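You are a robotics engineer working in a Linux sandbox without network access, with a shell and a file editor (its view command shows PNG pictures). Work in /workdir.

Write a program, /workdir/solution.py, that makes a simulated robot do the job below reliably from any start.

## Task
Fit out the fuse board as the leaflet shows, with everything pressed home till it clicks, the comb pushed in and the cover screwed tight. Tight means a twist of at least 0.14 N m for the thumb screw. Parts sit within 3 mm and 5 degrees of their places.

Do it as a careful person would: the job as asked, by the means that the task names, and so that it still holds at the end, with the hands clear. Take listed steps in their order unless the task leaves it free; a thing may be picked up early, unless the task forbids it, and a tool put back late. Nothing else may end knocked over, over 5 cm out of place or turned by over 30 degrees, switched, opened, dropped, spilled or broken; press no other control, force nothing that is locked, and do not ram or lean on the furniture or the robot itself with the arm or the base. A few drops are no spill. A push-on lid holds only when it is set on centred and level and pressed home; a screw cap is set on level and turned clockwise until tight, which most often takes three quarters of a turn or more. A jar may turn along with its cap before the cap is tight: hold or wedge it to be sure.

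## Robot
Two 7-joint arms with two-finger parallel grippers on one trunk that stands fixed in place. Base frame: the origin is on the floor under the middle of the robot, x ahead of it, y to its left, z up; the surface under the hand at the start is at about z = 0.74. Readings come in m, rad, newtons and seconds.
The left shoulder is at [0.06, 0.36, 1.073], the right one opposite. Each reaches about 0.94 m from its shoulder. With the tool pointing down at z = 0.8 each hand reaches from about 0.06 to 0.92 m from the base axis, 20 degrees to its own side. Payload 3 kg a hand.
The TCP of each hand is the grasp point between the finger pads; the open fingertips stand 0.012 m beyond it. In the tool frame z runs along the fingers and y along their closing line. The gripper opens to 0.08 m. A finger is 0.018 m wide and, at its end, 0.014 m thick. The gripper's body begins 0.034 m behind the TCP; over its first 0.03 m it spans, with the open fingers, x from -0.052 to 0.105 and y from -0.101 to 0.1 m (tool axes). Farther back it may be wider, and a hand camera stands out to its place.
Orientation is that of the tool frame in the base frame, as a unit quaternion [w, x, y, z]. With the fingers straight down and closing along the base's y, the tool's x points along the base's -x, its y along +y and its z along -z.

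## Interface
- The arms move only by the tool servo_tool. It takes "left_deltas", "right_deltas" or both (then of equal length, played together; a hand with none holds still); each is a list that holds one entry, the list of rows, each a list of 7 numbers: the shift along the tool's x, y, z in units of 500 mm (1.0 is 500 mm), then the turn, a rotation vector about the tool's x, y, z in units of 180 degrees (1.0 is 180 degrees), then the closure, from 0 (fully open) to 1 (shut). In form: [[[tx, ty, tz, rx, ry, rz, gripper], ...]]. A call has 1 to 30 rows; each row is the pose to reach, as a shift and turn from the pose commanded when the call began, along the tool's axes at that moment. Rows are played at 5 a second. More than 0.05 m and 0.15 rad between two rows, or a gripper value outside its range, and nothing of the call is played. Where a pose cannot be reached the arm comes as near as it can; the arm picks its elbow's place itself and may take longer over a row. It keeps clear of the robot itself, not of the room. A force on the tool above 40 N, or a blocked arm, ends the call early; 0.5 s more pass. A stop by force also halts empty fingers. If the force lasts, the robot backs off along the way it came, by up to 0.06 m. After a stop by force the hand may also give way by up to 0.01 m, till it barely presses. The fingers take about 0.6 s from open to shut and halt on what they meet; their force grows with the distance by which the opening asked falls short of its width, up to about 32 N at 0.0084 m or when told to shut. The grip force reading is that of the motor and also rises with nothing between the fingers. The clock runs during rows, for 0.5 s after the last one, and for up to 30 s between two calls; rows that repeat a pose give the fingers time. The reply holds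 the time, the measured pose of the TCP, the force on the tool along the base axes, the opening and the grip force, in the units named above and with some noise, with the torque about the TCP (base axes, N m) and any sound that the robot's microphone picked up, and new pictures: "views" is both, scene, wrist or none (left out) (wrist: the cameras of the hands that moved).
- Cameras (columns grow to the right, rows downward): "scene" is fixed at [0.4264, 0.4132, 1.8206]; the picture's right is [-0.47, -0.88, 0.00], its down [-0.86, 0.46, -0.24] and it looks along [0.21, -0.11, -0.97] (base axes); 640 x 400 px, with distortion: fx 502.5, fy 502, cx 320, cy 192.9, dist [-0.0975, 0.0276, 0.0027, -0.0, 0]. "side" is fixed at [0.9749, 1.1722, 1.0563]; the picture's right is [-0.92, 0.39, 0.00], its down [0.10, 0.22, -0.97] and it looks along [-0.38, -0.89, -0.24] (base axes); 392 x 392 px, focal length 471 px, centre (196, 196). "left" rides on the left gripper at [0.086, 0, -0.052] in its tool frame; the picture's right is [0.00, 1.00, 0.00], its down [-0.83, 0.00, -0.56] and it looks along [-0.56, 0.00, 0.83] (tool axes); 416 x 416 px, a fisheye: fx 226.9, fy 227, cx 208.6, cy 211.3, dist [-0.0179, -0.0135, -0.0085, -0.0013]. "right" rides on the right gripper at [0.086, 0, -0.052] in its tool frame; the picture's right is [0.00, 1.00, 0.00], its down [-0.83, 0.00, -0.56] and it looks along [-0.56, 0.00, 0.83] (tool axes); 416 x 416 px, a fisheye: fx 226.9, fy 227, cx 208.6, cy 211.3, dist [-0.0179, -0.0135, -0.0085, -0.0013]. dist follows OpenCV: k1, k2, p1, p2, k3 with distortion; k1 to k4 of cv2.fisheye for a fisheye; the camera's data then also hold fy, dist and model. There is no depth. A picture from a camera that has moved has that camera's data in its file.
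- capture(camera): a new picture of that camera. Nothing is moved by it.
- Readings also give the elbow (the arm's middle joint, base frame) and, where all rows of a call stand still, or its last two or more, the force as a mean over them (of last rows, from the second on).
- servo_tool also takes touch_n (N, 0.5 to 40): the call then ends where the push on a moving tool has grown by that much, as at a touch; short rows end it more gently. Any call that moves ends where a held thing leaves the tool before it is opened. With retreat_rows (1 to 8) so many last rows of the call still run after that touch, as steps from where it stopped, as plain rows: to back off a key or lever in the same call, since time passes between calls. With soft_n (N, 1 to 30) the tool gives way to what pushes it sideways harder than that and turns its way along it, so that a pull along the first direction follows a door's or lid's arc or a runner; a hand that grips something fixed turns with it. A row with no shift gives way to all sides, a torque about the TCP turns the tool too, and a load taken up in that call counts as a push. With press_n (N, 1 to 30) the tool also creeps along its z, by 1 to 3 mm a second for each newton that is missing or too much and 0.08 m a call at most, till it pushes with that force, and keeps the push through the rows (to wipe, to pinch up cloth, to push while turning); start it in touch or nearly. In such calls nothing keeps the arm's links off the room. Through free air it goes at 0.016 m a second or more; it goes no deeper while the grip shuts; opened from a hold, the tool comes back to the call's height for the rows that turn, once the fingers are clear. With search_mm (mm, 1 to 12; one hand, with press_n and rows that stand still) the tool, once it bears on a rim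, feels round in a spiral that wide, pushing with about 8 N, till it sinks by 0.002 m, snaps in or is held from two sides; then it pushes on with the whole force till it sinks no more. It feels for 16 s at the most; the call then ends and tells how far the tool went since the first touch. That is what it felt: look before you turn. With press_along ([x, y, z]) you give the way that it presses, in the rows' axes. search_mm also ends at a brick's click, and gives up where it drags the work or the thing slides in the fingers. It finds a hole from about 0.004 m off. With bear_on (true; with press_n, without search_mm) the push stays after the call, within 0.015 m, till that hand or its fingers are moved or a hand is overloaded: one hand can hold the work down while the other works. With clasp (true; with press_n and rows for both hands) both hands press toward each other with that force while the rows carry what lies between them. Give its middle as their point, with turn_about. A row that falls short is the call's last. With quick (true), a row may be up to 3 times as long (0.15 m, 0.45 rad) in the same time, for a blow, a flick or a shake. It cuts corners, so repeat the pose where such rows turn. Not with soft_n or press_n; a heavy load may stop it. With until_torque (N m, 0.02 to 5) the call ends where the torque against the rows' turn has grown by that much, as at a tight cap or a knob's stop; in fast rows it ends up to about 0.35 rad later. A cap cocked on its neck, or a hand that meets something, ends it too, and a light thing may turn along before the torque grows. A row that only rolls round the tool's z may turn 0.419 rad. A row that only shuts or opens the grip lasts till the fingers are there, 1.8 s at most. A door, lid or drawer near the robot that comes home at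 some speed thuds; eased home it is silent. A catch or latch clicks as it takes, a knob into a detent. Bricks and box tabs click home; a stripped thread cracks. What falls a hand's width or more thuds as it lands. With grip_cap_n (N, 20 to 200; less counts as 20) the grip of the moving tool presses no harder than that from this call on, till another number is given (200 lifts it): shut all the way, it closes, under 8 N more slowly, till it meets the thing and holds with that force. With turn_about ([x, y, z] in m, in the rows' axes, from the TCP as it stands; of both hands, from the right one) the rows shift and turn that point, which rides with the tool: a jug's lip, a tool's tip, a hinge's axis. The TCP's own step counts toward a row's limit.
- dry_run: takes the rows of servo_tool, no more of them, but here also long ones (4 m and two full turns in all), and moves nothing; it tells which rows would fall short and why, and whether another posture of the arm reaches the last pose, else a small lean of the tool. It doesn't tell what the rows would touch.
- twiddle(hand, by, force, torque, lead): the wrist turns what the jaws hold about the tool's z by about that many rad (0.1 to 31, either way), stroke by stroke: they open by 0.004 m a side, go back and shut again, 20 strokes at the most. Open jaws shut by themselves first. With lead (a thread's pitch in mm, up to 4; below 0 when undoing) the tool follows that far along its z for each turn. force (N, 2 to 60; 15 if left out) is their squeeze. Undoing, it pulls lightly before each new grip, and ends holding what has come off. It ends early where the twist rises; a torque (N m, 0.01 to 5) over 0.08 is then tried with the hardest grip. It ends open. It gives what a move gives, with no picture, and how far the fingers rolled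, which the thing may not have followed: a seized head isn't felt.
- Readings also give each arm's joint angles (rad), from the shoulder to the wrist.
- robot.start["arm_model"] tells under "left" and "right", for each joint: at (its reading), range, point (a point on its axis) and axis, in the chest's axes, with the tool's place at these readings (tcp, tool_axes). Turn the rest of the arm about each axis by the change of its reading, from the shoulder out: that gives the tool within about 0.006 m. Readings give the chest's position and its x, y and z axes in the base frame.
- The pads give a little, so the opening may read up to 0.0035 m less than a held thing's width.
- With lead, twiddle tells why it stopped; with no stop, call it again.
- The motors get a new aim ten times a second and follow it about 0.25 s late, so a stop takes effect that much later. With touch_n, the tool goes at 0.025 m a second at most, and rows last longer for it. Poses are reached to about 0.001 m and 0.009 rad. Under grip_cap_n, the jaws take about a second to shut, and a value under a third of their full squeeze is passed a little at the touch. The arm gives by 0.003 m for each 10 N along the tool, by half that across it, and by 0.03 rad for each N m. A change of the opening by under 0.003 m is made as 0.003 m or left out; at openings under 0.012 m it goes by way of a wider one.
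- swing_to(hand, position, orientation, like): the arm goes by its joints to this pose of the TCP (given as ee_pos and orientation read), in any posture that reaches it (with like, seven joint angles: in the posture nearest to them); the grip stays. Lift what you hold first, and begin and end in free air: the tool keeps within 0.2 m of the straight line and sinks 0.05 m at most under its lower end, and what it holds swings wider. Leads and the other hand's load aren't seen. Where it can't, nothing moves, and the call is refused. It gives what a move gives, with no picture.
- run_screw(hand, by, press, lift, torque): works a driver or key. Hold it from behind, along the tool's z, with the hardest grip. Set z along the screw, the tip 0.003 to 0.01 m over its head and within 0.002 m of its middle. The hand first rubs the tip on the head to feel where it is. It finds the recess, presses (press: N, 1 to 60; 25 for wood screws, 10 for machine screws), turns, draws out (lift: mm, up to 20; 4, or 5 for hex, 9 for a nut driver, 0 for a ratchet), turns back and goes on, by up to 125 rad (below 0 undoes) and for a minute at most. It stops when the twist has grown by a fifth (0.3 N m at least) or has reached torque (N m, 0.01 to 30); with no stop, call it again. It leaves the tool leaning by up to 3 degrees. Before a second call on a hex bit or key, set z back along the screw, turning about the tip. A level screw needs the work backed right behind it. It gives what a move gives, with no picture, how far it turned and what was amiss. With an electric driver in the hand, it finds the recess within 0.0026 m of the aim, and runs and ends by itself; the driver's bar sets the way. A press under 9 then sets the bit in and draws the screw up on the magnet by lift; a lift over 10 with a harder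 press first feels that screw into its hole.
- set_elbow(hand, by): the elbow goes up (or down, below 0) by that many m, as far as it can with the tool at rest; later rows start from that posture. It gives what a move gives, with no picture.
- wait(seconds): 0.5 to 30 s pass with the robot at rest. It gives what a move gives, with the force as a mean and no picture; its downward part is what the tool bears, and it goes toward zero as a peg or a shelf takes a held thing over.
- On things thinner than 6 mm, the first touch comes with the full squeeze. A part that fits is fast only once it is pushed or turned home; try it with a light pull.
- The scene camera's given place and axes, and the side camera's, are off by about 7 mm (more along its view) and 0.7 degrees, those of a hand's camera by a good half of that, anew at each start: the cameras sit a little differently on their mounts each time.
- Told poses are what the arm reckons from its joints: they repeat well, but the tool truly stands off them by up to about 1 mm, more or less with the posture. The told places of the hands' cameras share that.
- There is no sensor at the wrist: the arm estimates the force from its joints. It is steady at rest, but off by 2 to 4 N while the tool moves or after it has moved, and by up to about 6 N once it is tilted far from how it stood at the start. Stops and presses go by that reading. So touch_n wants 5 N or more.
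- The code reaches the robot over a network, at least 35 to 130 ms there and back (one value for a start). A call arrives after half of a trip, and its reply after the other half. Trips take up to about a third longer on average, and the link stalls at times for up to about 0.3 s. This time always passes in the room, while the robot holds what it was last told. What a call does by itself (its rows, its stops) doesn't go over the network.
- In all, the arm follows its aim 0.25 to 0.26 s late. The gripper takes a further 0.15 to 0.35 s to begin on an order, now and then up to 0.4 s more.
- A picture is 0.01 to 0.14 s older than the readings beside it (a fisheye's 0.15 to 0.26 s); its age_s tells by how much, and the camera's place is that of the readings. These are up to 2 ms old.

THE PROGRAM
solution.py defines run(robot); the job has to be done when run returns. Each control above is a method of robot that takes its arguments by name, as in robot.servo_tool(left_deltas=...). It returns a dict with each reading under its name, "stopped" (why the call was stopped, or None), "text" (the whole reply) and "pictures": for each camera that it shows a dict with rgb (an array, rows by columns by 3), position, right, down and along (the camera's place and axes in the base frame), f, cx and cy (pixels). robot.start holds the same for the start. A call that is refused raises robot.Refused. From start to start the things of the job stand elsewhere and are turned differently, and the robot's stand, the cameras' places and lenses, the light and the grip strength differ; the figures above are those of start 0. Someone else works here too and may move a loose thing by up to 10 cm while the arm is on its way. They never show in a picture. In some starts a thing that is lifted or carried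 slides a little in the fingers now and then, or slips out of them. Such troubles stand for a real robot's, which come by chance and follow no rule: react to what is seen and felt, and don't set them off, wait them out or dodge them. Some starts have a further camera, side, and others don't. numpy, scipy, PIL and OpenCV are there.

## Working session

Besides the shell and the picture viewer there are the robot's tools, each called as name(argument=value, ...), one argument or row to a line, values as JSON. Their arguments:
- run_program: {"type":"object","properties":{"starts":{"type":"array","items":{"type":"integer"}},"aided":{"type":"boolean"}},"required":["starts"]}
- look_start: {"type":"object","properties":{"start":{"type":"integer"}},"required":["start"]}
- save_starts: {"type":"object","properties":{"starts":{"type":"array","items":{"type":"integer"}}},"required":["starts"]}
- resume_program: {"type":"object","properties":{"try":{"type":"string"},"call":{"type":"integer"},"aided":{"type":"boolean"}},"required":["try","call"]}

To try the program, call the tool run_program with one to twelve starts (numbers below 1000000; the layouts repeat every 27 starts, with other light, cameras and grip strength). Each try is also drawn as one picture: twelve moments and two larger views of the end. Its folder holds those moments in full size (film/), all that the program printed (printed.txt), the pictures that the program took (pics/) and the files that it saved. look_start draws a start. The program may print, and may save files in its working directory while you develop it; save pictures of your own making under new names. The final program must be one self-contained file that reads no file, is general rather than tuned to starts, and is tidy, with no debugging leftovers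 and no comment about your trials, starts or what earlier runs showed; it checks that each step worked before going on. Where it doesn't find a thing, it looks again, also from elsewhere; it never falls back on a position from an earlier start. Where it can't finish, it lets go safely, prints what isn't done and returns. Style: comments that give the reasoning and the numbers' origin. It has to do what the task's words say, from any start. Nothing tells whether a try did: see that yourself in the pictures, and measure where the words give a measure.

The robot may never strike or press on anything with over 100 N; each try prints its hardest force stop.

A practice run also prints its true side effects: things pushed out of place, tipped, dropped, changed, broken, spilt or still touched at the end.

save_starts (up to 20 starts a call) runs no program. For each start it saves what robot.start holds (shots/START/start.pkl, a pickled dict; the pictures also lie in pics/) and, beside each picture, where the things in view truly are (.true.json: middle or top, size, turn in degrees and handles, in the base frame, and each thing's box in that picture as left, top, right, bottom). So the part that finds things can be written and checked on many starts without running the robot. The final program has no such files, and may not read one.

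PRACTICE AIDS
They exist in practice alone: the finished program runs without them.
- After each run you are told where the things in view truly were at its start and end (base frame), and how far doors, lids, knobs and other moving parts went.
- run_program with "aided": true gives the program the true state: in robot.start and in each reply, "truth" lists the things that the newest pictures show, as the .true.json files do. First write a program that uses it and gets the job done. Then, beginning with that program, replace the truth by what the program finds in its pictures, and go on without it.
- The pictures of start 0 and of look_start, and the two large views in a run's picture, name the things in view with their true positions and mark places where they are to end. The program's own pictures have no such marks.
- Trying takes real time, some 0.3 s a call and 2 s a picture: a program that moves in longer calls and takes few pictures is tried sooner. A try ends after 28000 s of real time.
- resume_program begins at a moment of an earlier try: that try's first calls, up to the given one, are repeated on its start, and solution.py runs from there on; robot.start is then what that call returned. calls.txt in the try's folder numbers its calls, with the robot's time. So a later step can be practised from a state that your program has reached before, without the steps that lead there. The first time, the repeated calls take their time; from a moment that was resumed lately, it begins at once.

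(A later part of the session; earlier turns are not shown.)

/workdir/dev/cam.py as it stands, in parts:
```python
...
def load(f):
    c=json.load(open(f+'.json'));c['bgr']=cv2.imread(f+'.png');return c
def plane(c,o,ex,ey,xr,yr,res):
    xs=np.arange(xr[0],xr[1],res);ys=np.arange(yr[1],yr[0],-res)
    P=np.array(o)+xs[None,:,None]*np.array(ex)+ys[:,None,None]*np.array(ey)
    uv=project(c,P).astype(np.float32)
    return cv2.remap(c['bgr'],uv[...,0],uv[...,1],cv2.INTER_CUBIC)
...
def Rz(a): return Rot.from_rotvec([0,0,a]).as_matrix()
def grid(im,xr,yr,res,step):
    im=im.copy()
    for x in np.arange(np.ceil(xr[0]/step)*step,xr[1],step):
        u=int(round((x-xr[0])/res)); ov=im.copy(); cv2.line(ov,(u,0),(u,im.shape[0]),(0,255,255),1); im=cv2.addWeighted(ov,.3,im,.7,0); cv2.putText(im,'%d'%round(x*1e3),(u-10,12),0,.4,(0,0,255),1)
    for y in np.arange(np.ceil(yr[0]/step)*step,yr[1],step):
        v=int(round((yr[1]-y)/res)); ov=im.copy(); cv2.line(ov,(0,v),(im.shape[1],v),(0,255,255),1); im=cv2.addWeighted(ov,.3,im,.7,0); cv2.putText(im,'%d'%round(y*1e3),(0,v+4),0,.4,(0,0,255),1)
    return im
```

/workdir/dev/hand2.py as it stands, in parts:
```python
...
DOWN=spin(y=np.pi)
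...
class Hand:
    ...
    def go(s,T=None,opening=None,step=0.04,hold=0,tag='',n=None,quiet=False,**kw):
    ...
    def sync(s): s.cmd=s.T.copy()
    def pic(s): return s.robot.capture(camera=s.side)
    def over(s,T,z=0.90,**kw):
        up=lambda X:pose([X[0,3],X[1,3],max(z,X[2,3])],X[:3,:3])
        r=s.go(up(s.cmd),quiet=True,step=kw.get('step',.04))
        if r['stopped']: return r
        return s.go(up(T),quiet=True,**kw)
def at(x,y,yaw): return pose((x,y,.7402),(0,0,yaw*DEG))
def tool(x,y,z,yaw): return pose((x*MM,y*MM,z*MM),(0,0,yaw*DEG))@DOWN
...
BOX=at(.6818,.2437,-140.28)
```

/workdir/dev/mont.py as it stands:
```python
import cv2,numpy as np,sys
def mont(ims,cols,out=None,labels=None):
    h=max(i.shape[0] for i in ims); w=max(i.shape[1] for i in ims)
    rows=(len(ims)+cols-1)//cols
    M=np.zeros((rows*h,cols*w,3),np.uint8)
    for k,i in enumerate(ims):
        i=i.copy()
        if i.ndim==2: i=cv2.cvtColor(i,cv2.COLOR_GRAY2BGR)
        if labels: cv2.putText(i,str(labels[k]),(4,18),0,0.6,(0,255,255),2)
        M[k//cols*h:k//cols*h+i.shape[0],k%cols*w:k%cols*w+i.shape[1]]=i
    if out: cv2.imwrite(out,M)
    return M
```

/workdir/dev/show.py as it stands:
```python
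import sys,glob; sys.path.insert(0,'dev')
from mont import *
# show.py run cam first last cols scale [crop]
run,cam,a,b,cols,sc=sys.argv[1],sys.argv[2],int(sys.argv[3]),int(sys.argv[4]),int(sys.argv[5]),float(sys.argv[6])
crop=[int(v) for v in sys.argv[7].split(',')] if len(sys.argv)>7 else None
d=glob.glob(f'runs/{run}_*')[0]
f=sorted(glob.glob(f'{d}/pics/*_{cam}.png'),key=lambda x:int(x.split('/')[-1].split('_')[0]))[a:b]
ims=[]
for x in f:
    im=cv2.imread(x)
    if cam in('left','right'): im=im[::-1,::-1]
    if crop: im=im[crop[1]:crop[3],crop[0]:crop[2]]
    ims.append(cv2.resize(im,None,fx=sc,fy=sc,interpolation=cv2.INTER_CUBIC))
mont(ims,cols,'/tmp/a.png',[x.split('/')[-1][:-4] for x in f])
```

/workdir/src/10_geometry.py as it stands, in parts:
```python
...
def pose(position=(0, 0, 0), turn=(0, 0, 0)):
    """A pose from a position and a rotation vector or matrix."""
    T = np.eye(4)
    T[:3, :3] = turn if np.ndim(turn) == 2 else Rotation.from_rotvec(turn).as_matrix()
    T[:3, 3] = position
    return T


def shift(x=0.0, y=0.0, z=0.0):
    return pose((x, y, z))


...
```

run_program(
  starts=[0,1,3,5,6,7],
  aided=true,
)

```text
start 0: the program crashed; ended at 241 s after 136 calls; force stops 0; side effects: none; picture: runs/011_start0/film.png
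truly, at the start (base frame, m): fuse board box middle [0.682, 0.244, 0.771], turned -140.0 degrees; comb busbar middle [0.517, 0.317, 0.748], turned -125.0 degrees; cable entry plate middle [0.564, 0.456, 0.753], turned -135.0 degrees; cable entry plate middle [0.584, 0.407, 0.753], turned -134.0 degrees; fuse board cover middle [0.914, 0.468, 0.763], turned -132.0 degrees; red main switch middle [0.603, -0.042, 0.778], turned -117.0 degrees; blue residual current switch middle [0.571, 0.091, 0.778], turned -140.0 degrees; yellow twenty-five amp breaker middle [0.425, 0.068, 0.778], turned -129.0 degrees; blue twenty amp breaker middle [0.502, 0.18, 0.778], turned -132.0 degrees; grey sixteen amp breaker middle [0.389, -0.031, 0.778], turned -149.0 degrees; grey sixteen amp breaker middle [0.473, 0.157, 0.778], turned -135.0 degrees; red ten amp breaker middle [0.515, 0.044, 0.778], turned -134.0 degrees; green six amp breaker middle [0.51, -0.071, 0.778], turned -169.0 degrees; blue neutral bar middle [0.379, 0.27, 0.752], turned -134.0 degrees; green earth bar middle [0.318, 0.084, 0.752], turned -106.0 degrees; blanking plug middle [0.67, 0.487, 0.748], turned -116.0 degrees
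truly, at the end (base frame, m): fuse board box middle [0.682, 0.244, 0.771], turned -140.0 degrees; comb busbar middle [0.517, 0.317, 0.748], turned -125.0 degrees; cable entry plate middle [0.564, 0.456, 0.753], turned -135.0 degrees; cable entry plate middle [0.584, 0.407, 0.753], turned -134.0 degrees; fuse board cover middle [0.914, 0.468, 0.763], turned -132.0 degrees; red main switch middle [0.592, -0.033, 0.778], turned -106.0 degrees; blue residual current switch middle [0.571, 0.091, 0.778], turned -140.0 degrees; yellow twenty-five amp breaker middle [0.425, 0.068, 0.778], turned -129.0 degrees; blue twenty amp breaker middle [0.502, 0.18, 0.778], turned -132.0 degrees; grey sixteen amp breaker middle [0.389, -0.031, 0.778], turned -149.0 degrees; grey sixteen amp breaker middle [0.473, 0.157, 0.778], turned -135.0 degrees; red ten amp breaker middle [0.515, 0.044, 0.778], turned -134.0 degrees; green six amp breaker middle [0.512, -0.069, 0.778], turned -169.0 degrees; blue neutral bar middle [0.379, 0.27, 0.752], turned -134.0 degrees; green earth bar middle [0.318, 0.084, 0.752], turned -106.0 degrees; blanking plug middle [0.67, 0.487, 0.748], turned -116.0 degrees
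 l t151.8 p [ 0.3  0.1 49.5] err [ 0.3  0.1 -0.5] [-2. -0. -1.] f [1.6 0.9 1.5] tq [-0.14  0.05 -0.03] o 0.0352 32.0 ["stopped in row 2 (left hand): the force on the tool changed by as much as was asked; the commanded pose now lies on the row's line, as far along as the tool got"]
 l t225.8 p [-0.2 -0.1 49.4] err [-0.2 -0.1 -0.6] [0. 3. 1.] f [ 1.4  0.6 -1.1] tq [-0.07  0.04 -0.16] o 0.0174 31.8 ["stopped in row 2 (left hand): the force on the tool changed by as much as was asked; the commanded pose now lies on the row's line, as far along as the tool got"]
 l t239.6 p [ -0.   -0.4 110.2] err [-0.  -0.4  0.2] [-1. -4. -3.] f [ 1.  -0.9 -1.2] tq [-0.09  0.04 -0.11] o 0.0 23.6 ['stopped in row 4 (left hand): the held thing left the tool; the commanded pose is now the measured one']
Traceback (most recent call last):
  File "solution.py", line 145, in run
    out.append(f'LOST n{n} {name} leg {k} t{r["clock"]:.0f} hand {np.round(p,3)} {t and (t["centre"],t["yaw"],t["tilt"])}'); lost=True; break
                                            ~^^^^^^^^^
KeyError: 'clock'

start 1: the program ran to its end; ended at 536 s after 309 calls; force stops 0; side effects: none; picture: runs/011_start1/film.png
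truly, at the start (base frame, m): fuse board box middle [0.697, 0.218, 0.771], turned -133.0 degrees; comb busbar middle [0.549, 0.28, 0.748], turned -129.0 degrees; cable entry plate middle [0.507, 0.377, 0.753], turned -141.0 degrees; cable entry plate middle [0.575, 0.388, 0.753], turned -141.0 degrees; fuse board cover middle [0.921, 0.432, 0.763], turned -137.0 degrees; red main switch middle [0.562, -0.013, 0.778], turned -157.0 degrees; blue residual current switch middle [0.615, 0.045, 0.778], turned -134.0 degrees; yellow twenty-five amp breaker middle [0.408, 0.072, 0.778], turned -144.0 degrees; blue twenty amp breaker middle [0.53, 0.162, 0.778], turned -134.0 degrees; grey sixteen amp breaker middle [0.386, -0.01, 0.778], turned -153.0 degrees; grey sixteen amp breaker middle [0.458, 0.161, 0.778], turned -119.0 degrees; red ten amp breaker middle [0.444, 0.094, 0.778], turned -135.0 degrees; green six amp breaker middle [0.484, -0.036, 0.778], turned -138.0 degrees; blue neutral bar middle [0.468, 0.287, 0.752], turned -140.0 degrees; green earth bar middle [0.321, 0.1, 0.752], turned -160.0 degrees; blanking plug middle [0.66, 0.397, 0.748], turned -160.0 degrees
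truly, at the end (base frame, m): fuse board box middle [0.697, 0.218, 0.771], turned -133.0 degrees; comb busbar middle [0.549, 0.28, 0.748], turned -129.0 degrees; cable entry plate middle [0.507, 0.377, 0.753], turned -141.0 degrees; cable entry plate middle [0.575, 0.388, 0.753], turned -141.0 degrees; fuse board cover middle [0.921, 0.432, 0.763], turned -137.0 degrees; red main switch middle [0.565, -0.011, 0.778], turned -157.0 degrees; blue residual current switch middle [0.615, 0.045, 0.778], turned -134.0 degrees; yellow twenty-five amp breaker middle [0.408, 0.072, 0.778], turned -144.0 degrees; blue twenty amp breaker middle [0.53, 0.162, 0.778], turned -134.0 degrees; grey sixteen amp breaker middle [0.386, -0.01, 0.778], turned -153.0 degrees; grey sixteen amp breaker middle [0.458, 0.161, 0.778], turned -119.0 degrees; red ten amp breaker middle [0.444, 0.094, 0.778], turned -135.0 degrees; green six amp breaker middle [0.485, -0.031, 0.778], turned -139.0 degrees; blue neutral bar middle [0.468, 0.287, 0.752], turned -140.0 degrees; green earth bar middle [0.321, 0.1, 0.752], turned -160.0 degrees; blanking plug middle [0.66, 0.397, 0.748], turned -160.0 degrees
..................................................................................................................................................................................................................................................................................................................................................................................................................................................................................................................................................................................................................................................................................................................................................................................................................................................................................................................................................................................................................................................................................................................................................................................................................................................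.................................................................................................................................................................................................................................................................................................................................................................................................................................................................................................................................................................................................................................................................................................................................................................................................................................................................................................................................................................................................................................................................................................................................................................................................................................................................................................................................................

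start 3: the program crashed; ended at 17 s after 10 calls; force stops 0; side effects: none; picture: runs/011_start3/film.png
truly, at the start (base frame, m): fuse board box middle [0.728, 0.247, 0.771], turned -135.0 degrees; comb busbar middle [0.56, 0.296, 0.748], turned -150.0 degrees; cable entry plate middle [0.559, 0.411, 0.753], turned -158.0 degrees; cable entry plate middle [0.638, 0.414, 0.753], turned -143.0 degrees; fuse board cover middle [0.928, 0.475, 0.763], turned -134.0 degrees; red main switch middle [0.568, 0.044, 0.778], turned -157.0 degrees; blue residual current switch middle [0.612, 0.101, 0.778], turned -143.0 degrees; yellow twenty-five amp breaker middle [0.401, 0.086, 0.778], turned -140.0 degrees; blue twenty amp breaker middle [0.503, 0.195, 0.778], turned -158.0 degrees; grey sixteen amp breaker middle [0.442, -0.054, 0.778], turned -127.0 degrees; grey sixteen amp breaker middle [0.488, 0.125, 0.778], turned -128.0 degrees; red ten amp breaker middle [0.431, 0.118, 0.778], turned -132.0 degrees; green six amp breaker middle [0.476, 0.003, 0.778], turned -166.0 degrees; blue neutral bar middle [0.434, 0.235, 0.752], turned -153.0 degrees; green earth bar middle [0.319, 0.151, 0.752], turned -113.0 degrees; blanking plug middle [0.667, 0.502, 0.748], turned -128.0 degrees
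truly, at the end (base frame, m): fuse board box middle [0.728, 0.247, 0.771], turned -135.0 degrees; comb busbar middle [0.56, 0.296, 0.748], turned -150.0 degrees; cable entry plate middle [0.559, 0.411, 0.753], turned -158.0 degrees; cable entry plate middle [0.638, 0.414, 0.753], turned -143.0 degrees; fuse board cover middle [0.928, 0.475, 0.763], turned -134.0 degrees; red main switch middle [0.568, 0.044, 0.778], turned -157.0 degrees; blue residual current switch middle [0.612, 0.101, 0.778], turned -143.0 degrees; yellow twenty-five amp breaker middle [0.401, 0.086, 0.778], turned -140.0 degrees; blue twenty amp breaker middle [0.503, 0.195, 0.778], turned -158.0 degrees; grey sixteen amp breaker middle [0.417, -0.091, 0.749], turned 66.0 degrees; grey sixteen amp breaker middle [0.488, 0.125, 0.778], turned -128.0 degrees; red ten amp breaker middle [0.431, 0.118, 0.778], turned -132.0 degrees; green six amp breaker middle [0.452, -0.007, 0.749], turned 44.0 degrees; blue neutral bar middle [0.434, 0.235, 0.752], turned -153.0 degrees; green earth bar middle [0.319, 0.151, 0.752], turned -113.0 degrees; blanking plug middle [0.667, 0.502, 0.748], turned -128.0 degrees
 l t14.8 p [ -0.1  -0.3 109.9] err [-0.1 -0.3 -0.1] [-0. -3.  2.] f [-0.8  0.7 -0.1] tq [-0.18 -0.14  0.06] o 0.0 25.6 ['stopped in row 4 (left hand): the held thing left the tool; the commanded pose is now the measured one']
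Traceback (most recent call last):
  File "solution.py", line 145, in run
    out.append(f'LOST n{n} {name} leg {k} t{r["clock"]:.0f} hand {np.round(p,3)} {t and (t["centre"],t["yaw"],t["tilt"])}'); lost=True; break
                                            ~^^^^^^^^^
KeyError: 'clock'

start 5: the program ran to its end; ended at 534 s after 309 calls; force stops 0; side effects: none; picture: runs/011_start5/film.png
truly, at the start (base frame, m): fuse board box middle [0.694, 0.239, 0.771], turned -134.0 degrees; comb busbar middle [0.53, 0.277, 0.748], turned -140.0 degrees; cable entry plate middle [0.568, 0.455, 0.753], turned -138.0 degrees; cable entry plate middle [0.578, 0.384, 0.753], turned -141.0 degrees; fuse board cover middle [0.922, 0.465, 0.763], turned -119.0 degrees; red main switch middle [0.604, -0.055, 0.778], turned -153.0 degrees; blue residual current switch middle [0.581, 0.101, 0.778], turned -127.0 degrees; yellow twenty-five amp breaker middle [0.533, 0.05, 0.778], turned -144.0 degrees; blue twenty amp breaker middle [0.491, 0.188, 0.778], turned -137.0 degrees; grey sixteen amp breaker middle [0.398, 0.081, 0.778], turned -129.0 degrees; grey sixteen amp breaker middle [0.457, 0.149, 0.778], turned -136.0 degrees; red ten amp breaker middle [0.421, 0.12, 0.778], turned -142.0 degrees; green six amp breaker middle [0.528, -0.102, 0.778], turned -122.0 degrees; blue neutral bar middle [0.446, 0.321, 0.752], turned -140.0 degrees; green earth bar middle [0.315, 0.187, 0.752], turned -144.0 degrees; blanking plug middle [0.688, 0.473, 0.748], turned -155.0 degrees
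truly, at the end (base frame, m): fuse board box middle [0.694, 0.239, 0.771], turned -134.0 degrees; comb busbar middle [0.53, 0.277, 0.748], turned -140.0 degrees; cable entry plate middle [0.568, 0.455, 0.753], turned -138.0 degrees; cable entry plate middle [0.578, 0.384, 0.753], turned -141.0 degrees; fuse board cover middle [0.922, 0.465, 0.763], turned -119.0 degrees; red main switch middle [0.605, -0.057, 0.778], turned -153.0 degrees; blue residual current switch middle [0.581, 0.101, 0.778], turned -127.0 degrees; yellow twenty-five amp breaker middle [0.533, 0.05, 0.778], turned -144.0 degrees; blue twenty amp breaker middle [0.491, 0.188, 0.778], turned -137.0 degrees; grey sixteen amp breaker middle [0.398, 0.081, 0.778], turned -129.0 degrees; grey sixteen amp breaker middle [0.457, 0.149, 0.778], turned -136.0 degrees; red ten amp breaker middle [0.421, 0.12, 0.778], turned -142.0 degrees; green six amp breaker middle [0.527, -0.103, 0.778], turned -122.0 degrees; blue neutral bar middle [0.446, 0.321, 0.752], turned -140.0 degrees; green earth bar middle [0.315, 0.187, 0.752], turned -144.0 degrees; blanking plug middle [0.688, 0.473, 0.748], turned -155.0 degrees
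................................................................................................................................................................................................................................................................................................................................................................................................................................................................................................................................................................................................................................................................................................................................................................................................................................................................................................................................................................................................................................................................................................................................................................................................................................................................................................................................................................................................................................................................................................................................................................................................................................................................................................................................................................................................................................................................................................................................................................................................................................................................................................................................................................................................................................................................................................................................................................................................................................................................................................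...................................................................................................

start 6: the program ran to its end; ended at 514 s after 309 calls; force stops 0; side effects: none; picture: runs/011_start6/film.png
truly, at the start (base frame, m): fuse board box middle [0.702, 0.26, 0.771], turned -140.0 degrees; comb busbar middle [0.532, 0.333, 0.748], turned -130.0 degrees; cable entry plate middle [0.628, 0.495, 0.753], turned -122.0 degrees; cable entry plate middle [0.648, 0.437, 0.753], turned -109.0 degrees; fuse board cover middle [0.902, 0.488, 0.763], turned -135.0 degrees; red main switch middle [0.541, 0.025, 0.778], turned -113.0 degrees; blue residual current switch middle [0.597, 0.074, 0.778], turned -124.0 degrees; yellow twenty-five amp breaker middle [0.402, 0.085, 0.778], turned -133.0 degrees; blue twenty amp breaker middle [0.517, 0.193, 0.778], turned -120.0 degrees; grey sixteen amp breaker middle [0.362, -0.006, 0.778], turned -104.0 degrees; grey sixteen amp breaker middle [0.482, 0.14, 0.778], turned -135.0 degrees; red ten amp breaker middle [0.442, 0.12, 0.778], turned -139.0 degrees; green six amp breaker middle [0.53, -0.052, 0.778], turned -130.0 degrees; blue neutral bar middle [0.43, 0.306, 0.752], turned -134.0 degrees; green earth bar middle [0.291, 0.149, 0.752], turned -115.0 degrees; blanking plug middle [0.689, 0.477, 0.748], turned -135.0 degrees
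truly, at the end (base frame, m): fuse board box middle [0.702, 0.26, 0.771], turned -140.0 degrees; comb busbar middle [0.532, 0.333, 0.748], turned -130.0 degrees; cable entry plate middle [0.628, 0.495, 0.753], turned -122.0 degrees; cable entry plate middle [0.648, 0.437, 0.753], turned -109.0 degrees; fuse board cover middle [0.902, 0.488, 0.763], turned -135.0 degrees; red main switch middle [0.546, 0.032, 0.778], turned -113.0 degrees; blue residual current switch middle [0.599, 0.075, 0.778], turned -125.0 degrees; yellow twenty-five amp breaker middle [0.402, 0.085, 0.778], turned -133.0 degrees; blue twenty amp breaker middle [0.517, 0.193, 0.778], turned -120.0 degrees; grey sixteen amp breaker middle [0.362, -0.006, 0.778], turned -104.0 degrees; grey sixteen amp breaker middle [0.482, 0.14, 0.778], turned -135.0 degrees; red ten amp breaker middle [0.442, 0.12, 0.778], turned -139.0 degrees; green six amp breaker middle [0.534, -0.047, 0.778], turned -130.0 degrees; blue neutral bar middle [0.43, 0.306, 0.752], turned -134.0 degrees; green earth bar middle [0.291, 0.149, 0.752], turned -115.0 degrees; blanking plug middle [0.689, 0.477, 0.748], turned -135.0 degrees
.................................................................................................................................................................................................................................................................................................................................................................................................................................................................................................................................................................................................................................................................................................................................................................................................................................................................................................................................................................................................................................................................................................................................................................................................................................................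..................................................................................................................................................................................................................................................................................................................................................................................................................................................................................................................................................................................................................................................................................................................................................................................................................................................................................................................................................................................................................................................................................................................................................................................................................................................................................................................................................

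start 7: the program crashed; ended at 18 s after 11 calls; force stops 0; side effects: none; picture: runs/011_start7/film.png
truly, at the start (base frame, m): fuse board box middle [0.695, 0.261, 0.771], turned -138.0 degrees; comb busbar middle [0.531, 0.303, 0.748], turned -139.0 degrees; cable entry plate middle [0.626, 0.44, 0.753], turned -147.0 degrees; cable entry plate middle [0.651, 0.403, 0.753], turned -135.0 degrees; fuse board cover middle [0.931, 0.49, 0.763], turned -133.0 degrees; red main switch middle [0.586, -0.042, 0.778], turned -121.0 degrees; blue residual current switch middle [0.594, 0.081, 0.778], turned -140.0 degrees; yellow twenty-five amp breaker middle [0.513, 0.032, 0.778], turned -109.0 degrees; blue twenty amp breaker middle [0.499, 0.187, 0.778], turned -131.0 degrees; grey sixteen amp breaker middle [0.391, 0.089, 0.778], turned -134.0 degrees; grey sixteen amp breaker middle [0.474, 0.159, 0.778], turned -135.0 degrees; red ten amp breaker middle [0.437, 0.122, 0.778], turned -139.0 degrees; green six amp breaker middle [0.503, -0.064, 0.778], turned -134.0 degrees; blue neutral bar middle [0.467, 0.312, 0.752], turned -145.0 degrees; green earth bar middle [0.334, 0.032, 0.752], turned -136.0 degrees; blanking plug middle [0.671, 0.49, 0.748], turned -127.0 degrees
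truly, at the end (base frame, m): fuse board box middle [0.695, 0.261, 0.771], turned -138.0 degrees; comb busbar middle [0.531, 0.303, 0.748], turned -139.0 degrees; cable entry plate middle [0.626, 0.44, 0.753], turned -147.0 degrees; cable entry plate middle [0.651, 0.403, 0.753], turned -135.0 degrees; fuse board cover middle [0.931, 0.49, 0.763], turned -133.0 degrees; red main switch middle [0.586, -0.042, 0.778], turned -121.0 degrees; blue residual current switch middle [0.594, 0.081, 0.778], turned -140.0 degrees; yellow twenty-five amp breaker middle [0.513, 0.032, 0.778], turned -109.0 degrees; blue twenty amp breaker middle [0.499, 0.187, 0.778], turned -131.0 degrees; grey sixteen amp breaker middle [0.391, 0.089, 0.778], turned -134.0 degrees; grey sixteen amp breaker middle [0.474, 0.159, 0.778], turned -135.0 degrees; red ten amp breaker middle [0.437, 0.122, 0.778], turned -139.0 degrees; green six amp breaker middle [0.516, -0.067, 0.778], turned -145.0 degrees; blue neutral bar middle [0.467, 0.312, 0.752], turned -145.0 degrees; green earth bar middle [0.334, 0.032, 0.752], turned -136.0 degrees; blanking plug middle [0.671, 0.49, 0.748], turned -127.0 degrees
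 l t16.0 p [  0.1  -1.  140.6] err [  0.1  -1.  -19.4] [ 5. -2. -1.] f [-0.2 -0.9 -1.9] tq [-0.07  0.24 -0.14] o 0.0 28.3 ['stopped in row 3 (left hand): the held thing left the tool; the commanded pose is now the measured one']
Traceback (most recent call last):
  File "solution.py", line 145, in run
    out.append(f'LOST n{n} {name} leg {k} t{r["clock"]:.0f} hand {np.round(p,3)} {t and (t["centre"],t["yaw"],t["tilt"])}'); lost=True; break
                                            ~^^^^^^^^^
KeyError: 'clock'
```

```bash
cd /workdir; for s in 1 5 6; do echo == $s; cat runs/011_start$s/out.txt; done; cat runs/011_start0/printed.txt | cut -c1-200 | head -20
```

```text
== 1
22 carries
SLID n13 green six leg 0 t303 (array([ 1.,  1., 12.]), 90, 0) (array([ 2., -0., 42.]), 89, 0)
SLID n16 main leg 1 t377 (array([ 0., -1., 12.]), 90, 0) (array([ 1.,  1., 12.]), 90, 0)
SLID n16 main leg 3 t381 (array([ 1.,  1., 12.]), 90, 0) (array([ 0., -1., 12.]), 90, 0)
== 5
22 carries
SLID n6 main leg 4 t142 (array([ 0., -0., 12.]), 90, 0) (array([ 2., -0., 12.]), 90, 0)
== 6
22 carries
SLID n1 green six leg 3 t18 (array([-1.,  0., 12.]), 90, 0) (array([ 1.,  1., 12.]), 90, 0)
 l t151.8 p [ 0.3  0.1 49.5] err [ 0.3  0.1 -0.5] [-2. -0. -1.] f [1.6 0.9 1.5] tq [-0.14  0.05 -0.03] o 0.0352 32.0 ["stopped in row 2 (left hand): the force on the tool changed by as much as was ask
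 l t225.8 p [-0.2 -0.1 49.4] err [-0.2 -0.1 -0.6] [0. 3. 1.] f [ 1.4  0.6 -1.1] tq [-0.07  0.04 -0.16] o 0.0174 31.8 ["stopped in row 2 (left hand): the force on the tool changed by as much as was ask
 l t239.6 p [ -0.   -0.4 110.2] err [-0.  -0.4  0.2] [-1. -4. -3.] f [ 1.  -0.9 -1.2] tq [-0.09  0.04 -0.11] o 0.0 23.6 ['stopped in row 4 (left hand): the held thing left the tool; the commanded pose
Traceback (most recent call last):
  File "solution.py", line 145, in run
    out.append(f'LOST n{n} {name} leg {k} t{r["clock"]:.0f} hand {np.round(p,3)} {t and (t["centre"],t["yaw"],t["tilt"])}'); lost=True; break
                                            ~^^^^^^^^^
KeyError: 'clock'
```

```bash
cd /workdir; grep -h MOVED runs/010_*/printed.txt; python3 -c "
import pickle,numpy as np
for s in (0,5):
    d=pickle.load(open(f'shots/{s}/start.pkl','rb'))
    print(d.keys()); print(d['arm_model']['left']); print(d['chest position'],d['left_ee_pos'],d['right_ee_pos'],d['left_joint angles'])
    print({k:(v if k!='rgb' else v.shape) for k,v in d['pictures']['left'].items()})
P=[]
for s in range(40):
    d=pickle.load(open(f'shots/{s}/start.pkl','rb')); P.append([*d['left_ee_pos'],*d['right_ee_pos'],*d['chest position'],d['pictures']['left']['f'],d['pictures']['left']['cx'],d['pictures']['left']['cy']])
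P=np.array(P);print(P.min(0),P.max(0))
"; python3 dev/show.py 008 right 1 7 3 1.3
```

```text
dict_keys(['stopped', 'text', 'clock', 'left_ee_pos', 'left_orientation', 'left_force', 'left_ft_torque', 'left_opening', 'left_finger_force', 'left_joint angles', 'left_elbow', 'right_ee_pos', 'right_orientation', 'right_force', 'right_ft_torque', 'right_opening', 'right_finger_force', 'right_joint angles', 'right_elbow', 'chest position', 'chest axes', 'pictures', 'arm_model'])
{'at': [-0.33824, -0.2597, 0.02496, 2.45166, 0.00803, 0.94946, -0.31922], 'range': [[-2.86234, 2.86234], [-1.72788, 1.72788], [-2.86234, 2.86234], [0.10472, 3.03687], [-2.86234, 2.86234], [-0.57596, 3.12414], [-3.64774, 2.07694]], 'point': [[0.06, 0.36, 0.0], [0.06, 0.36, 0.0], [-0.0166, 0.3331, 0.3054], [0.0593, 0.3576, 0.3266], [0.4016, 0.4699, 0.1702], [0.4016, 0.4699, 0.1702], [0.4852, 0.4974, 0.0632]], 'axis': [[0.0, 0.0, -1.0], [-0.3319, 0.9433, 0.0], [0.2423, 0.0852, -0.9664], [-0.309, 0.951, 0.0064], [-0.7723, -0.2548, 0.582], [-0.3134, 0.9496, -0.0001], [-0.0003, 0.0, 1.0]], 'slides': [False, False, False, False, False, False, False], 'tcp': [0.4853, 0.4974, -0.0368], 'tool_axes': [[-1.0, 0.0005, -0.0003], [0.0005, 1.0, 0.0], [0.0003, 0.0, -1.0]]}
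[0.0, 0.0, 1.0728] [0.4852, 0.4973, 1.0362] [0.6361, -0.0251, 1.0152] [-0.339, -0.26, 0.024, 2.452, 0.009, 0.949, -0.319]
{'position': array([0.3989, 0.4973, 1.0886]), 'right': array([ 0.0012,  1.    , -0.0021]), 'down': array([8.267e-01, 2.000e-04, 5.626e-01]), 'along': array([ 0.5626, -0.0023, -0.8267]), 'f': 226.9, 'cx': 208.6, 'cy': 211.3, 'fy': 227.0, 'dist': array([-0.0179, -0.0135, -0.0085, -0.0013]), 'model': 'fisheye', 'age_s': 0.203, 'rgb': (416, 416, 3)}
dict_keys(['stopped', 'text', 'clock', 'left_ee_pos', 'left_orientation', 'left_force', 'left_ft_torque', 'left_opening', 'left_finger_force', 'left_joint angles', 'left_elbow', 'right_ee_pos', 'right_orientation', 'right_force', 'right_ft_torque', 'right_opening', 'right_finger_force', 'right_joint angles', 'right_elbow', 'chest position', 'chest axes', 'pictures', 'arm_model'])
{'at': [-0.20211, -0.70494, -0.03665, 2.67856, -0.02688, 1.16623, -0.21991], 'range': [[-2.86234, 2.86234], [-1.72788, 1.72788], [-2.86234, 2.86234], [0.10472, 3.03687], [-2.86234, 2.86234], [-0.57596, 3.12414], [-3.64774, 2.07694]], 'point': [[0.06, 0.36, 0.0], [0.06, 0.36, 0.0], [-0.1406, 0.3189, 0.2407], [-0.0797, 0.3345, 0.2941], [0.2962, 0.4207, 0.2194], [0.2962, 0.4207, 0.2194], [0.3822, 0.44, 0.1125]], 'axis': [[0.0, 0.0, -1.0], [-0.2008, 0.9796, 0.0], [0.6348, 0.1301, -0.7617], [-0.228, 0.9734, -0.0237], [-0.8977, -0.2007, 0.3922], [-0.2178, 0.976, 0.001], [-0.0012, -0.0013, 1.0]], 'slides': [False, False, False, False, False, False, False], 'tcp': [0.3823, 0.4401, 0.0125], 'tool_axes': [[-1.0, 0.0004, -0.0012], [0.0004, 1.0, 0.0013], [0.0012, 0.0013, -1.0]]}
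[-0.0001, -0.0001, 1.073] [0.3821, 0.44, 1.0855] [0.6131, 0.0354, 1.0147] [-0.202, -0.705, -0.037, 2.679, -0.026, 1.166, -0.22]
{'position': array([0.2958, 0.4405, 1.1381]), 'right': array([-2.0e-04,  1.0e+00,  2.7e-03]), 'down': array([ 0.8262, -0.0014,  0.5632]), 'along': array([ 0.5632,  0.0023, -0.8262]), 'f': 226.9, 'cx': 208.6, 'cy': 211.3, 'fy': 227.0, 'dist': array([-0.0179, -0.0135, -0.0085, -0.0013]), 'model': 'fisheye', 'age_s': 0.169, 'rgb': (416, 416, 3)}
[ 3.2650e-01  3.7560e-01  9.8150e-01  4.0760e-01 -3.7300e-02  9.8430e-01
 -2.0000e-04 -2.0000e-04  1.0727e+00  2.2690e+02  2.0860e+02  2.1130e+02] [4.8570e-01 5.5450e-01 1.0898e+00 6.6480e-01 6.5100e-02 1.0888e+00
 2.0000e-04 2.0000e-04 1.0732e+00 2.2690e+02 2.0860e+02 2.1130e+02]
```

View /tmp/a.png

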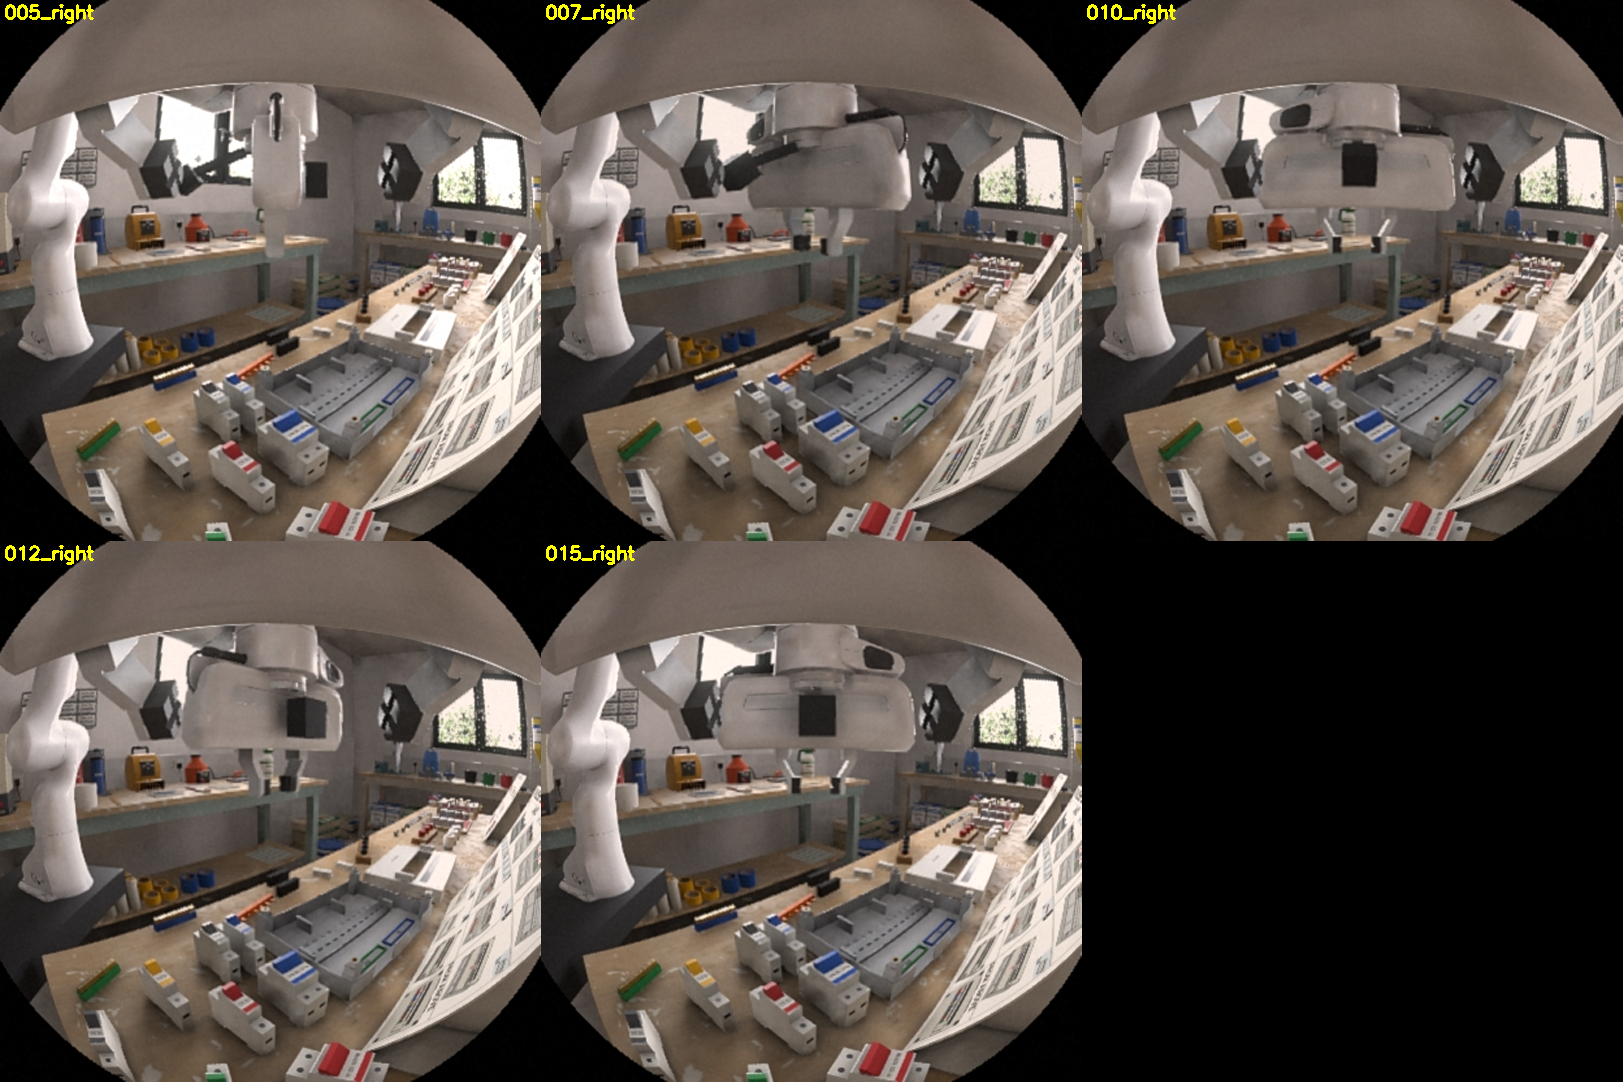

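```bash
cd /workdir; cat > dev/hs.py <<'EOF'
import sys; sys.path.insert(0,'dev')
from cam import *; from mont import mont
ims=[]
for n,a,ax in((5,0,0),(10,90,1),(15,-90,1)):
    c=load(f'runs/008_start0/pics/{n:03d}_right')
    R=Rz(np.radians(a))@np.diag([-1,1,-1.])
    ex=R[:,ax]
    im=plane(c,(.55,.15,1.0),ex,(0,0,1),(-.125,.125),(-.025,.17),.0004)
    ims.append(grid(im,(-.125,.125),(-.025,.17),.0004,.02))
mont(ims,2,'/tmp/a.png')
EOF
python3 dev/hs.py
```

```text
(no output)
```

View /tmp/a.png

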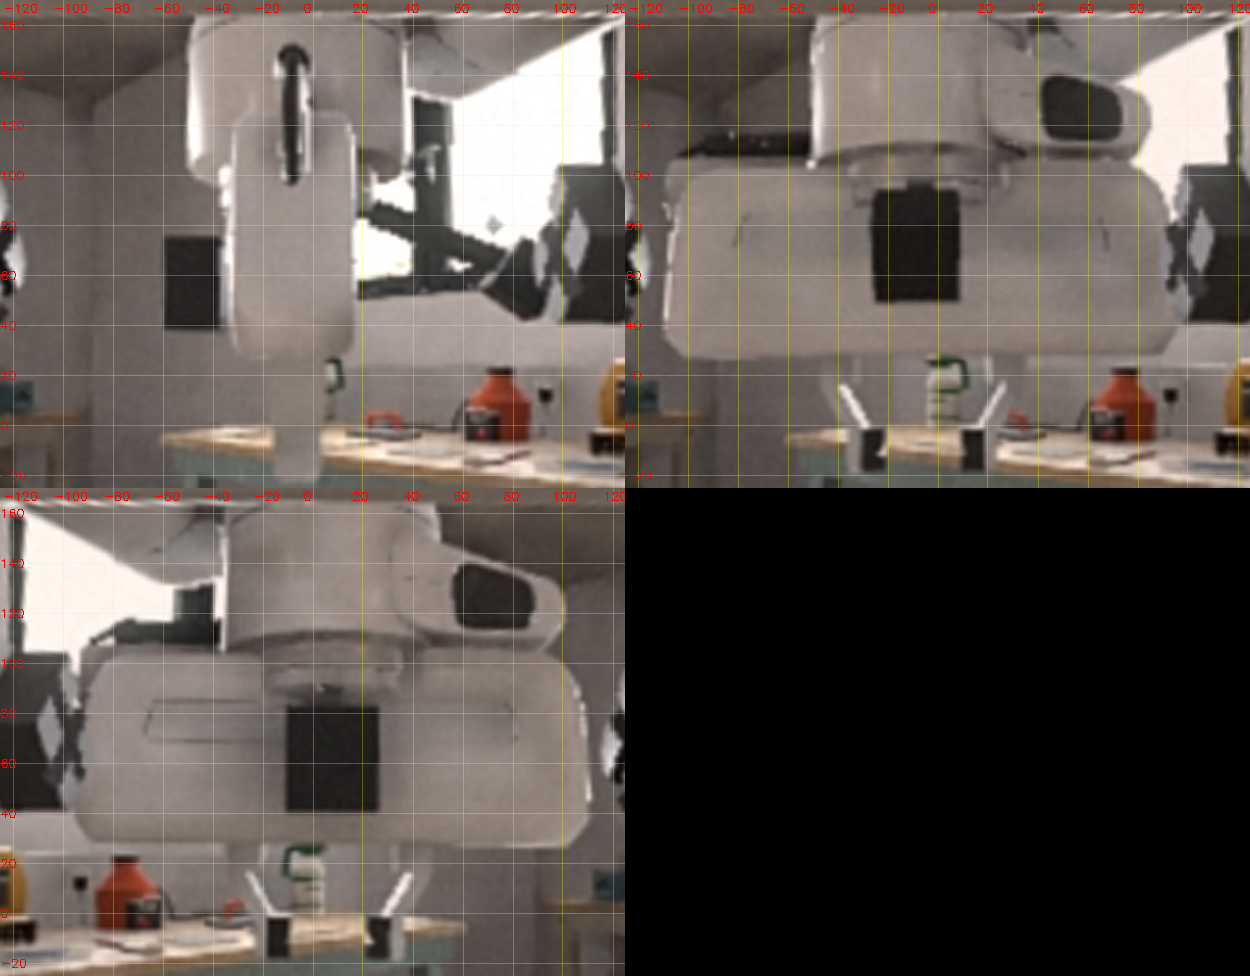

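```bash
cd /workdir; ls shots/3 shots/3/pics 2>/dev/null | head -20; python3 -c "
import sys,pickle,cv2,numpy as np; sys.path.insert(0,'dev')
from mont import mont
ims=[];lab=[]
for s in range(0,20):
    d=pickle.load(open(f'shots/{s}/start.pkl','rb'))
    ims.append(d['pictures']['left']['rgb'][::-1,::-1,::-1][70:].copy());lab.append(str(s))
mont(ims,5,'/tmp/a.png',lab)
"
```

```text
shots/3:
pics
start.pkl

shots/3/pics:
000_left.json
000_left.png
000_left.true.json
000_right.json
000_right.png
000_right.true.json
000_scene.json
000_scene.png
000_scene.true.json
000_side.json
000_side.png
000_side.true.json
```

View /tmp/a.png

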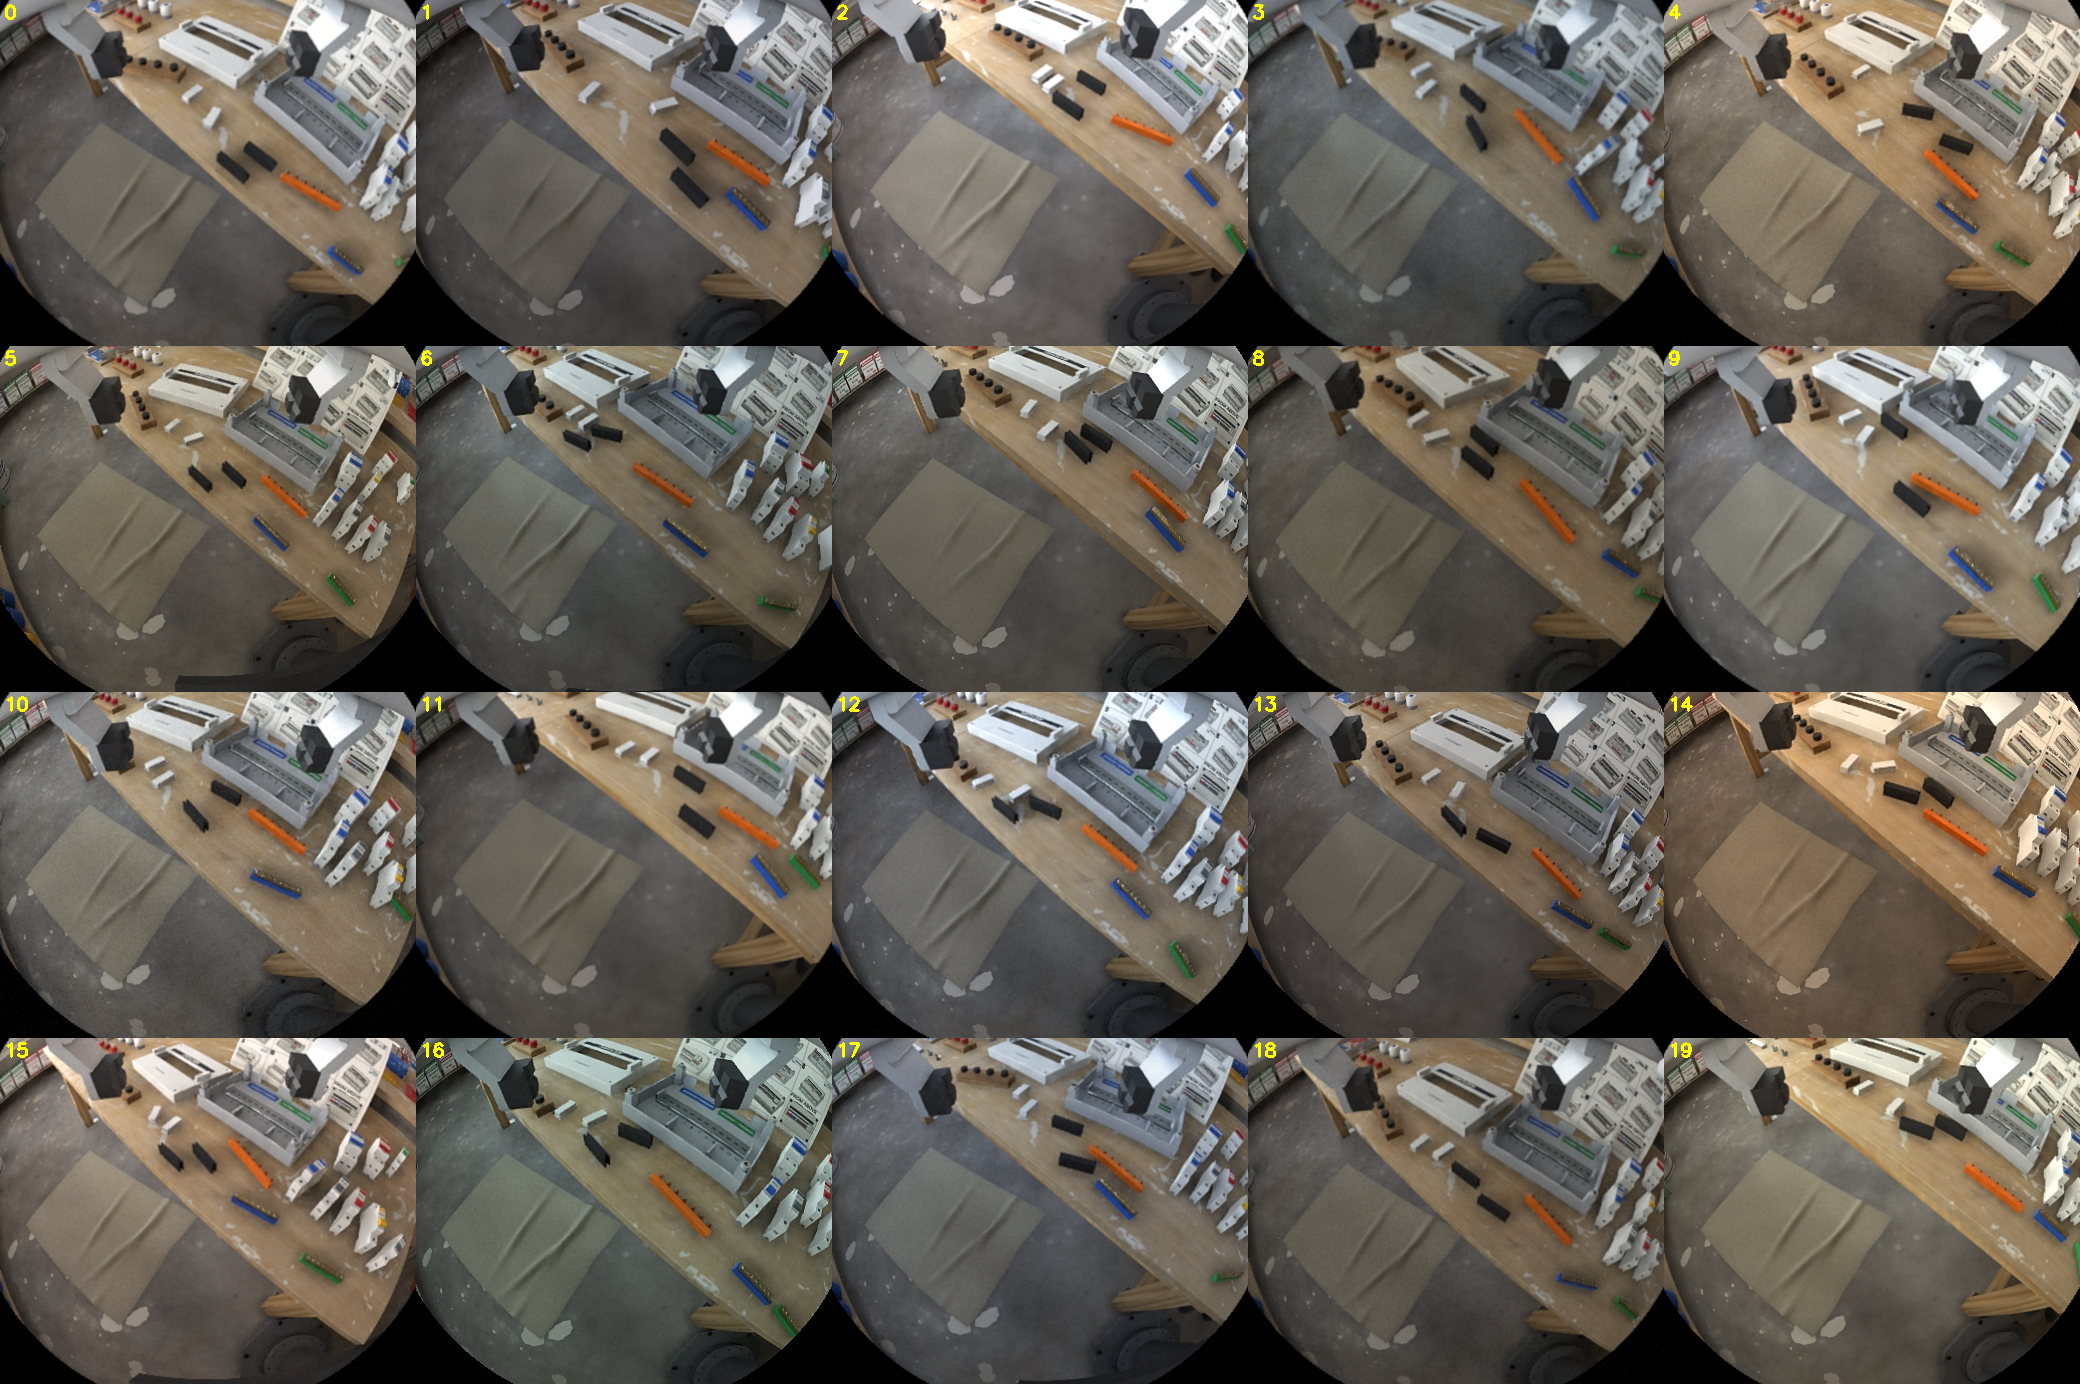

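```bash
cd /workdir; cat > dev/e6.py <<'EOF'
import json
def run(robot):
    L=Hand(robot,'left'); R=Hand(robot,'right'); data=[]
    R.go(pose((.35,-.45,1.1),(0,0,0))@DOWN,quiet=True)
    def rec(): data.append(dict(q=L.q.tolist(),T=L.T.tolist(),cmd=L.cmd.tolist(),f=L.f.tolist(),tq=L.tq.tolist()))
    for (x,y),yaw in (((.76,.57),-45),((.47,.27),-45),((.70,.40),-45)):
        L.frame=at(0,0,0); P=at(x,y,0)
        L.over(P@tool(0,0,30,yaw),opening=0,z=.9)
        L.go(P@tool(0,0,30,yaw),hold=2,step=.02); print('q',L.q)
        L.go(P@tool(0,0,5,yaw),touch_n=5,tag='touch'); L.go(hold=2,tag='rest')
        C=L.cmd.copy()
        for d in ((0,0,.003),(0,0,-.004),(0,0,-.008),(0,0,-.012),(.003,0,-.012),(-.003,0,-.012),(0,.003,-.012),(0,-.003,-.012),(0,0,.003)):
            L.go(shift(*d)@C,hold=2,tag='  d',quiet=True); rec()
        for kw in (dict(press_n=20),dict(press_n=20,soft_n=1),dict(press_n=28,soft_n=3)):
            L.go(shift(z=.001)@C,hold=2,quiet=True); r=L.go(hold=9,tag=str(kw),**kw); L.go(hold=2,tag='  after')
            L.go(shift(z=.02)@L.cmd,hold=2,tag='  up'); L.sync()
    json.dump(data,open('stiff.json','w'))
    L.frame=BOX
    L.over(BOX@tool(0,90,100,90),z=.9); L.go(BOX@tool(0,90,100,90),hold=2); L.pic(); print('q',L.q)
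    L.go(BOX@tool(0,230,100,90),touch_n=6,tag='leaflet',step=.005); L.pic(); robot.capture(camera='scene')
    L.go(BOX@tool(0,50,100,90),hold=1); L.pic()
    for p in ((.3,.05),(.7,.25),(.3,.2),(.5,-.1),(.8,.6),(.5,.3)):
        L.go(pose((*p,1.05),(0,0,-.8))@DOWN,quiet=True); print(p,'q',L.q,L.r['left_elbow'])
EOF
cat src/10_geometry.py dev/hand2.py dev/e6.py > solution.py
```

```text
(no output)
```

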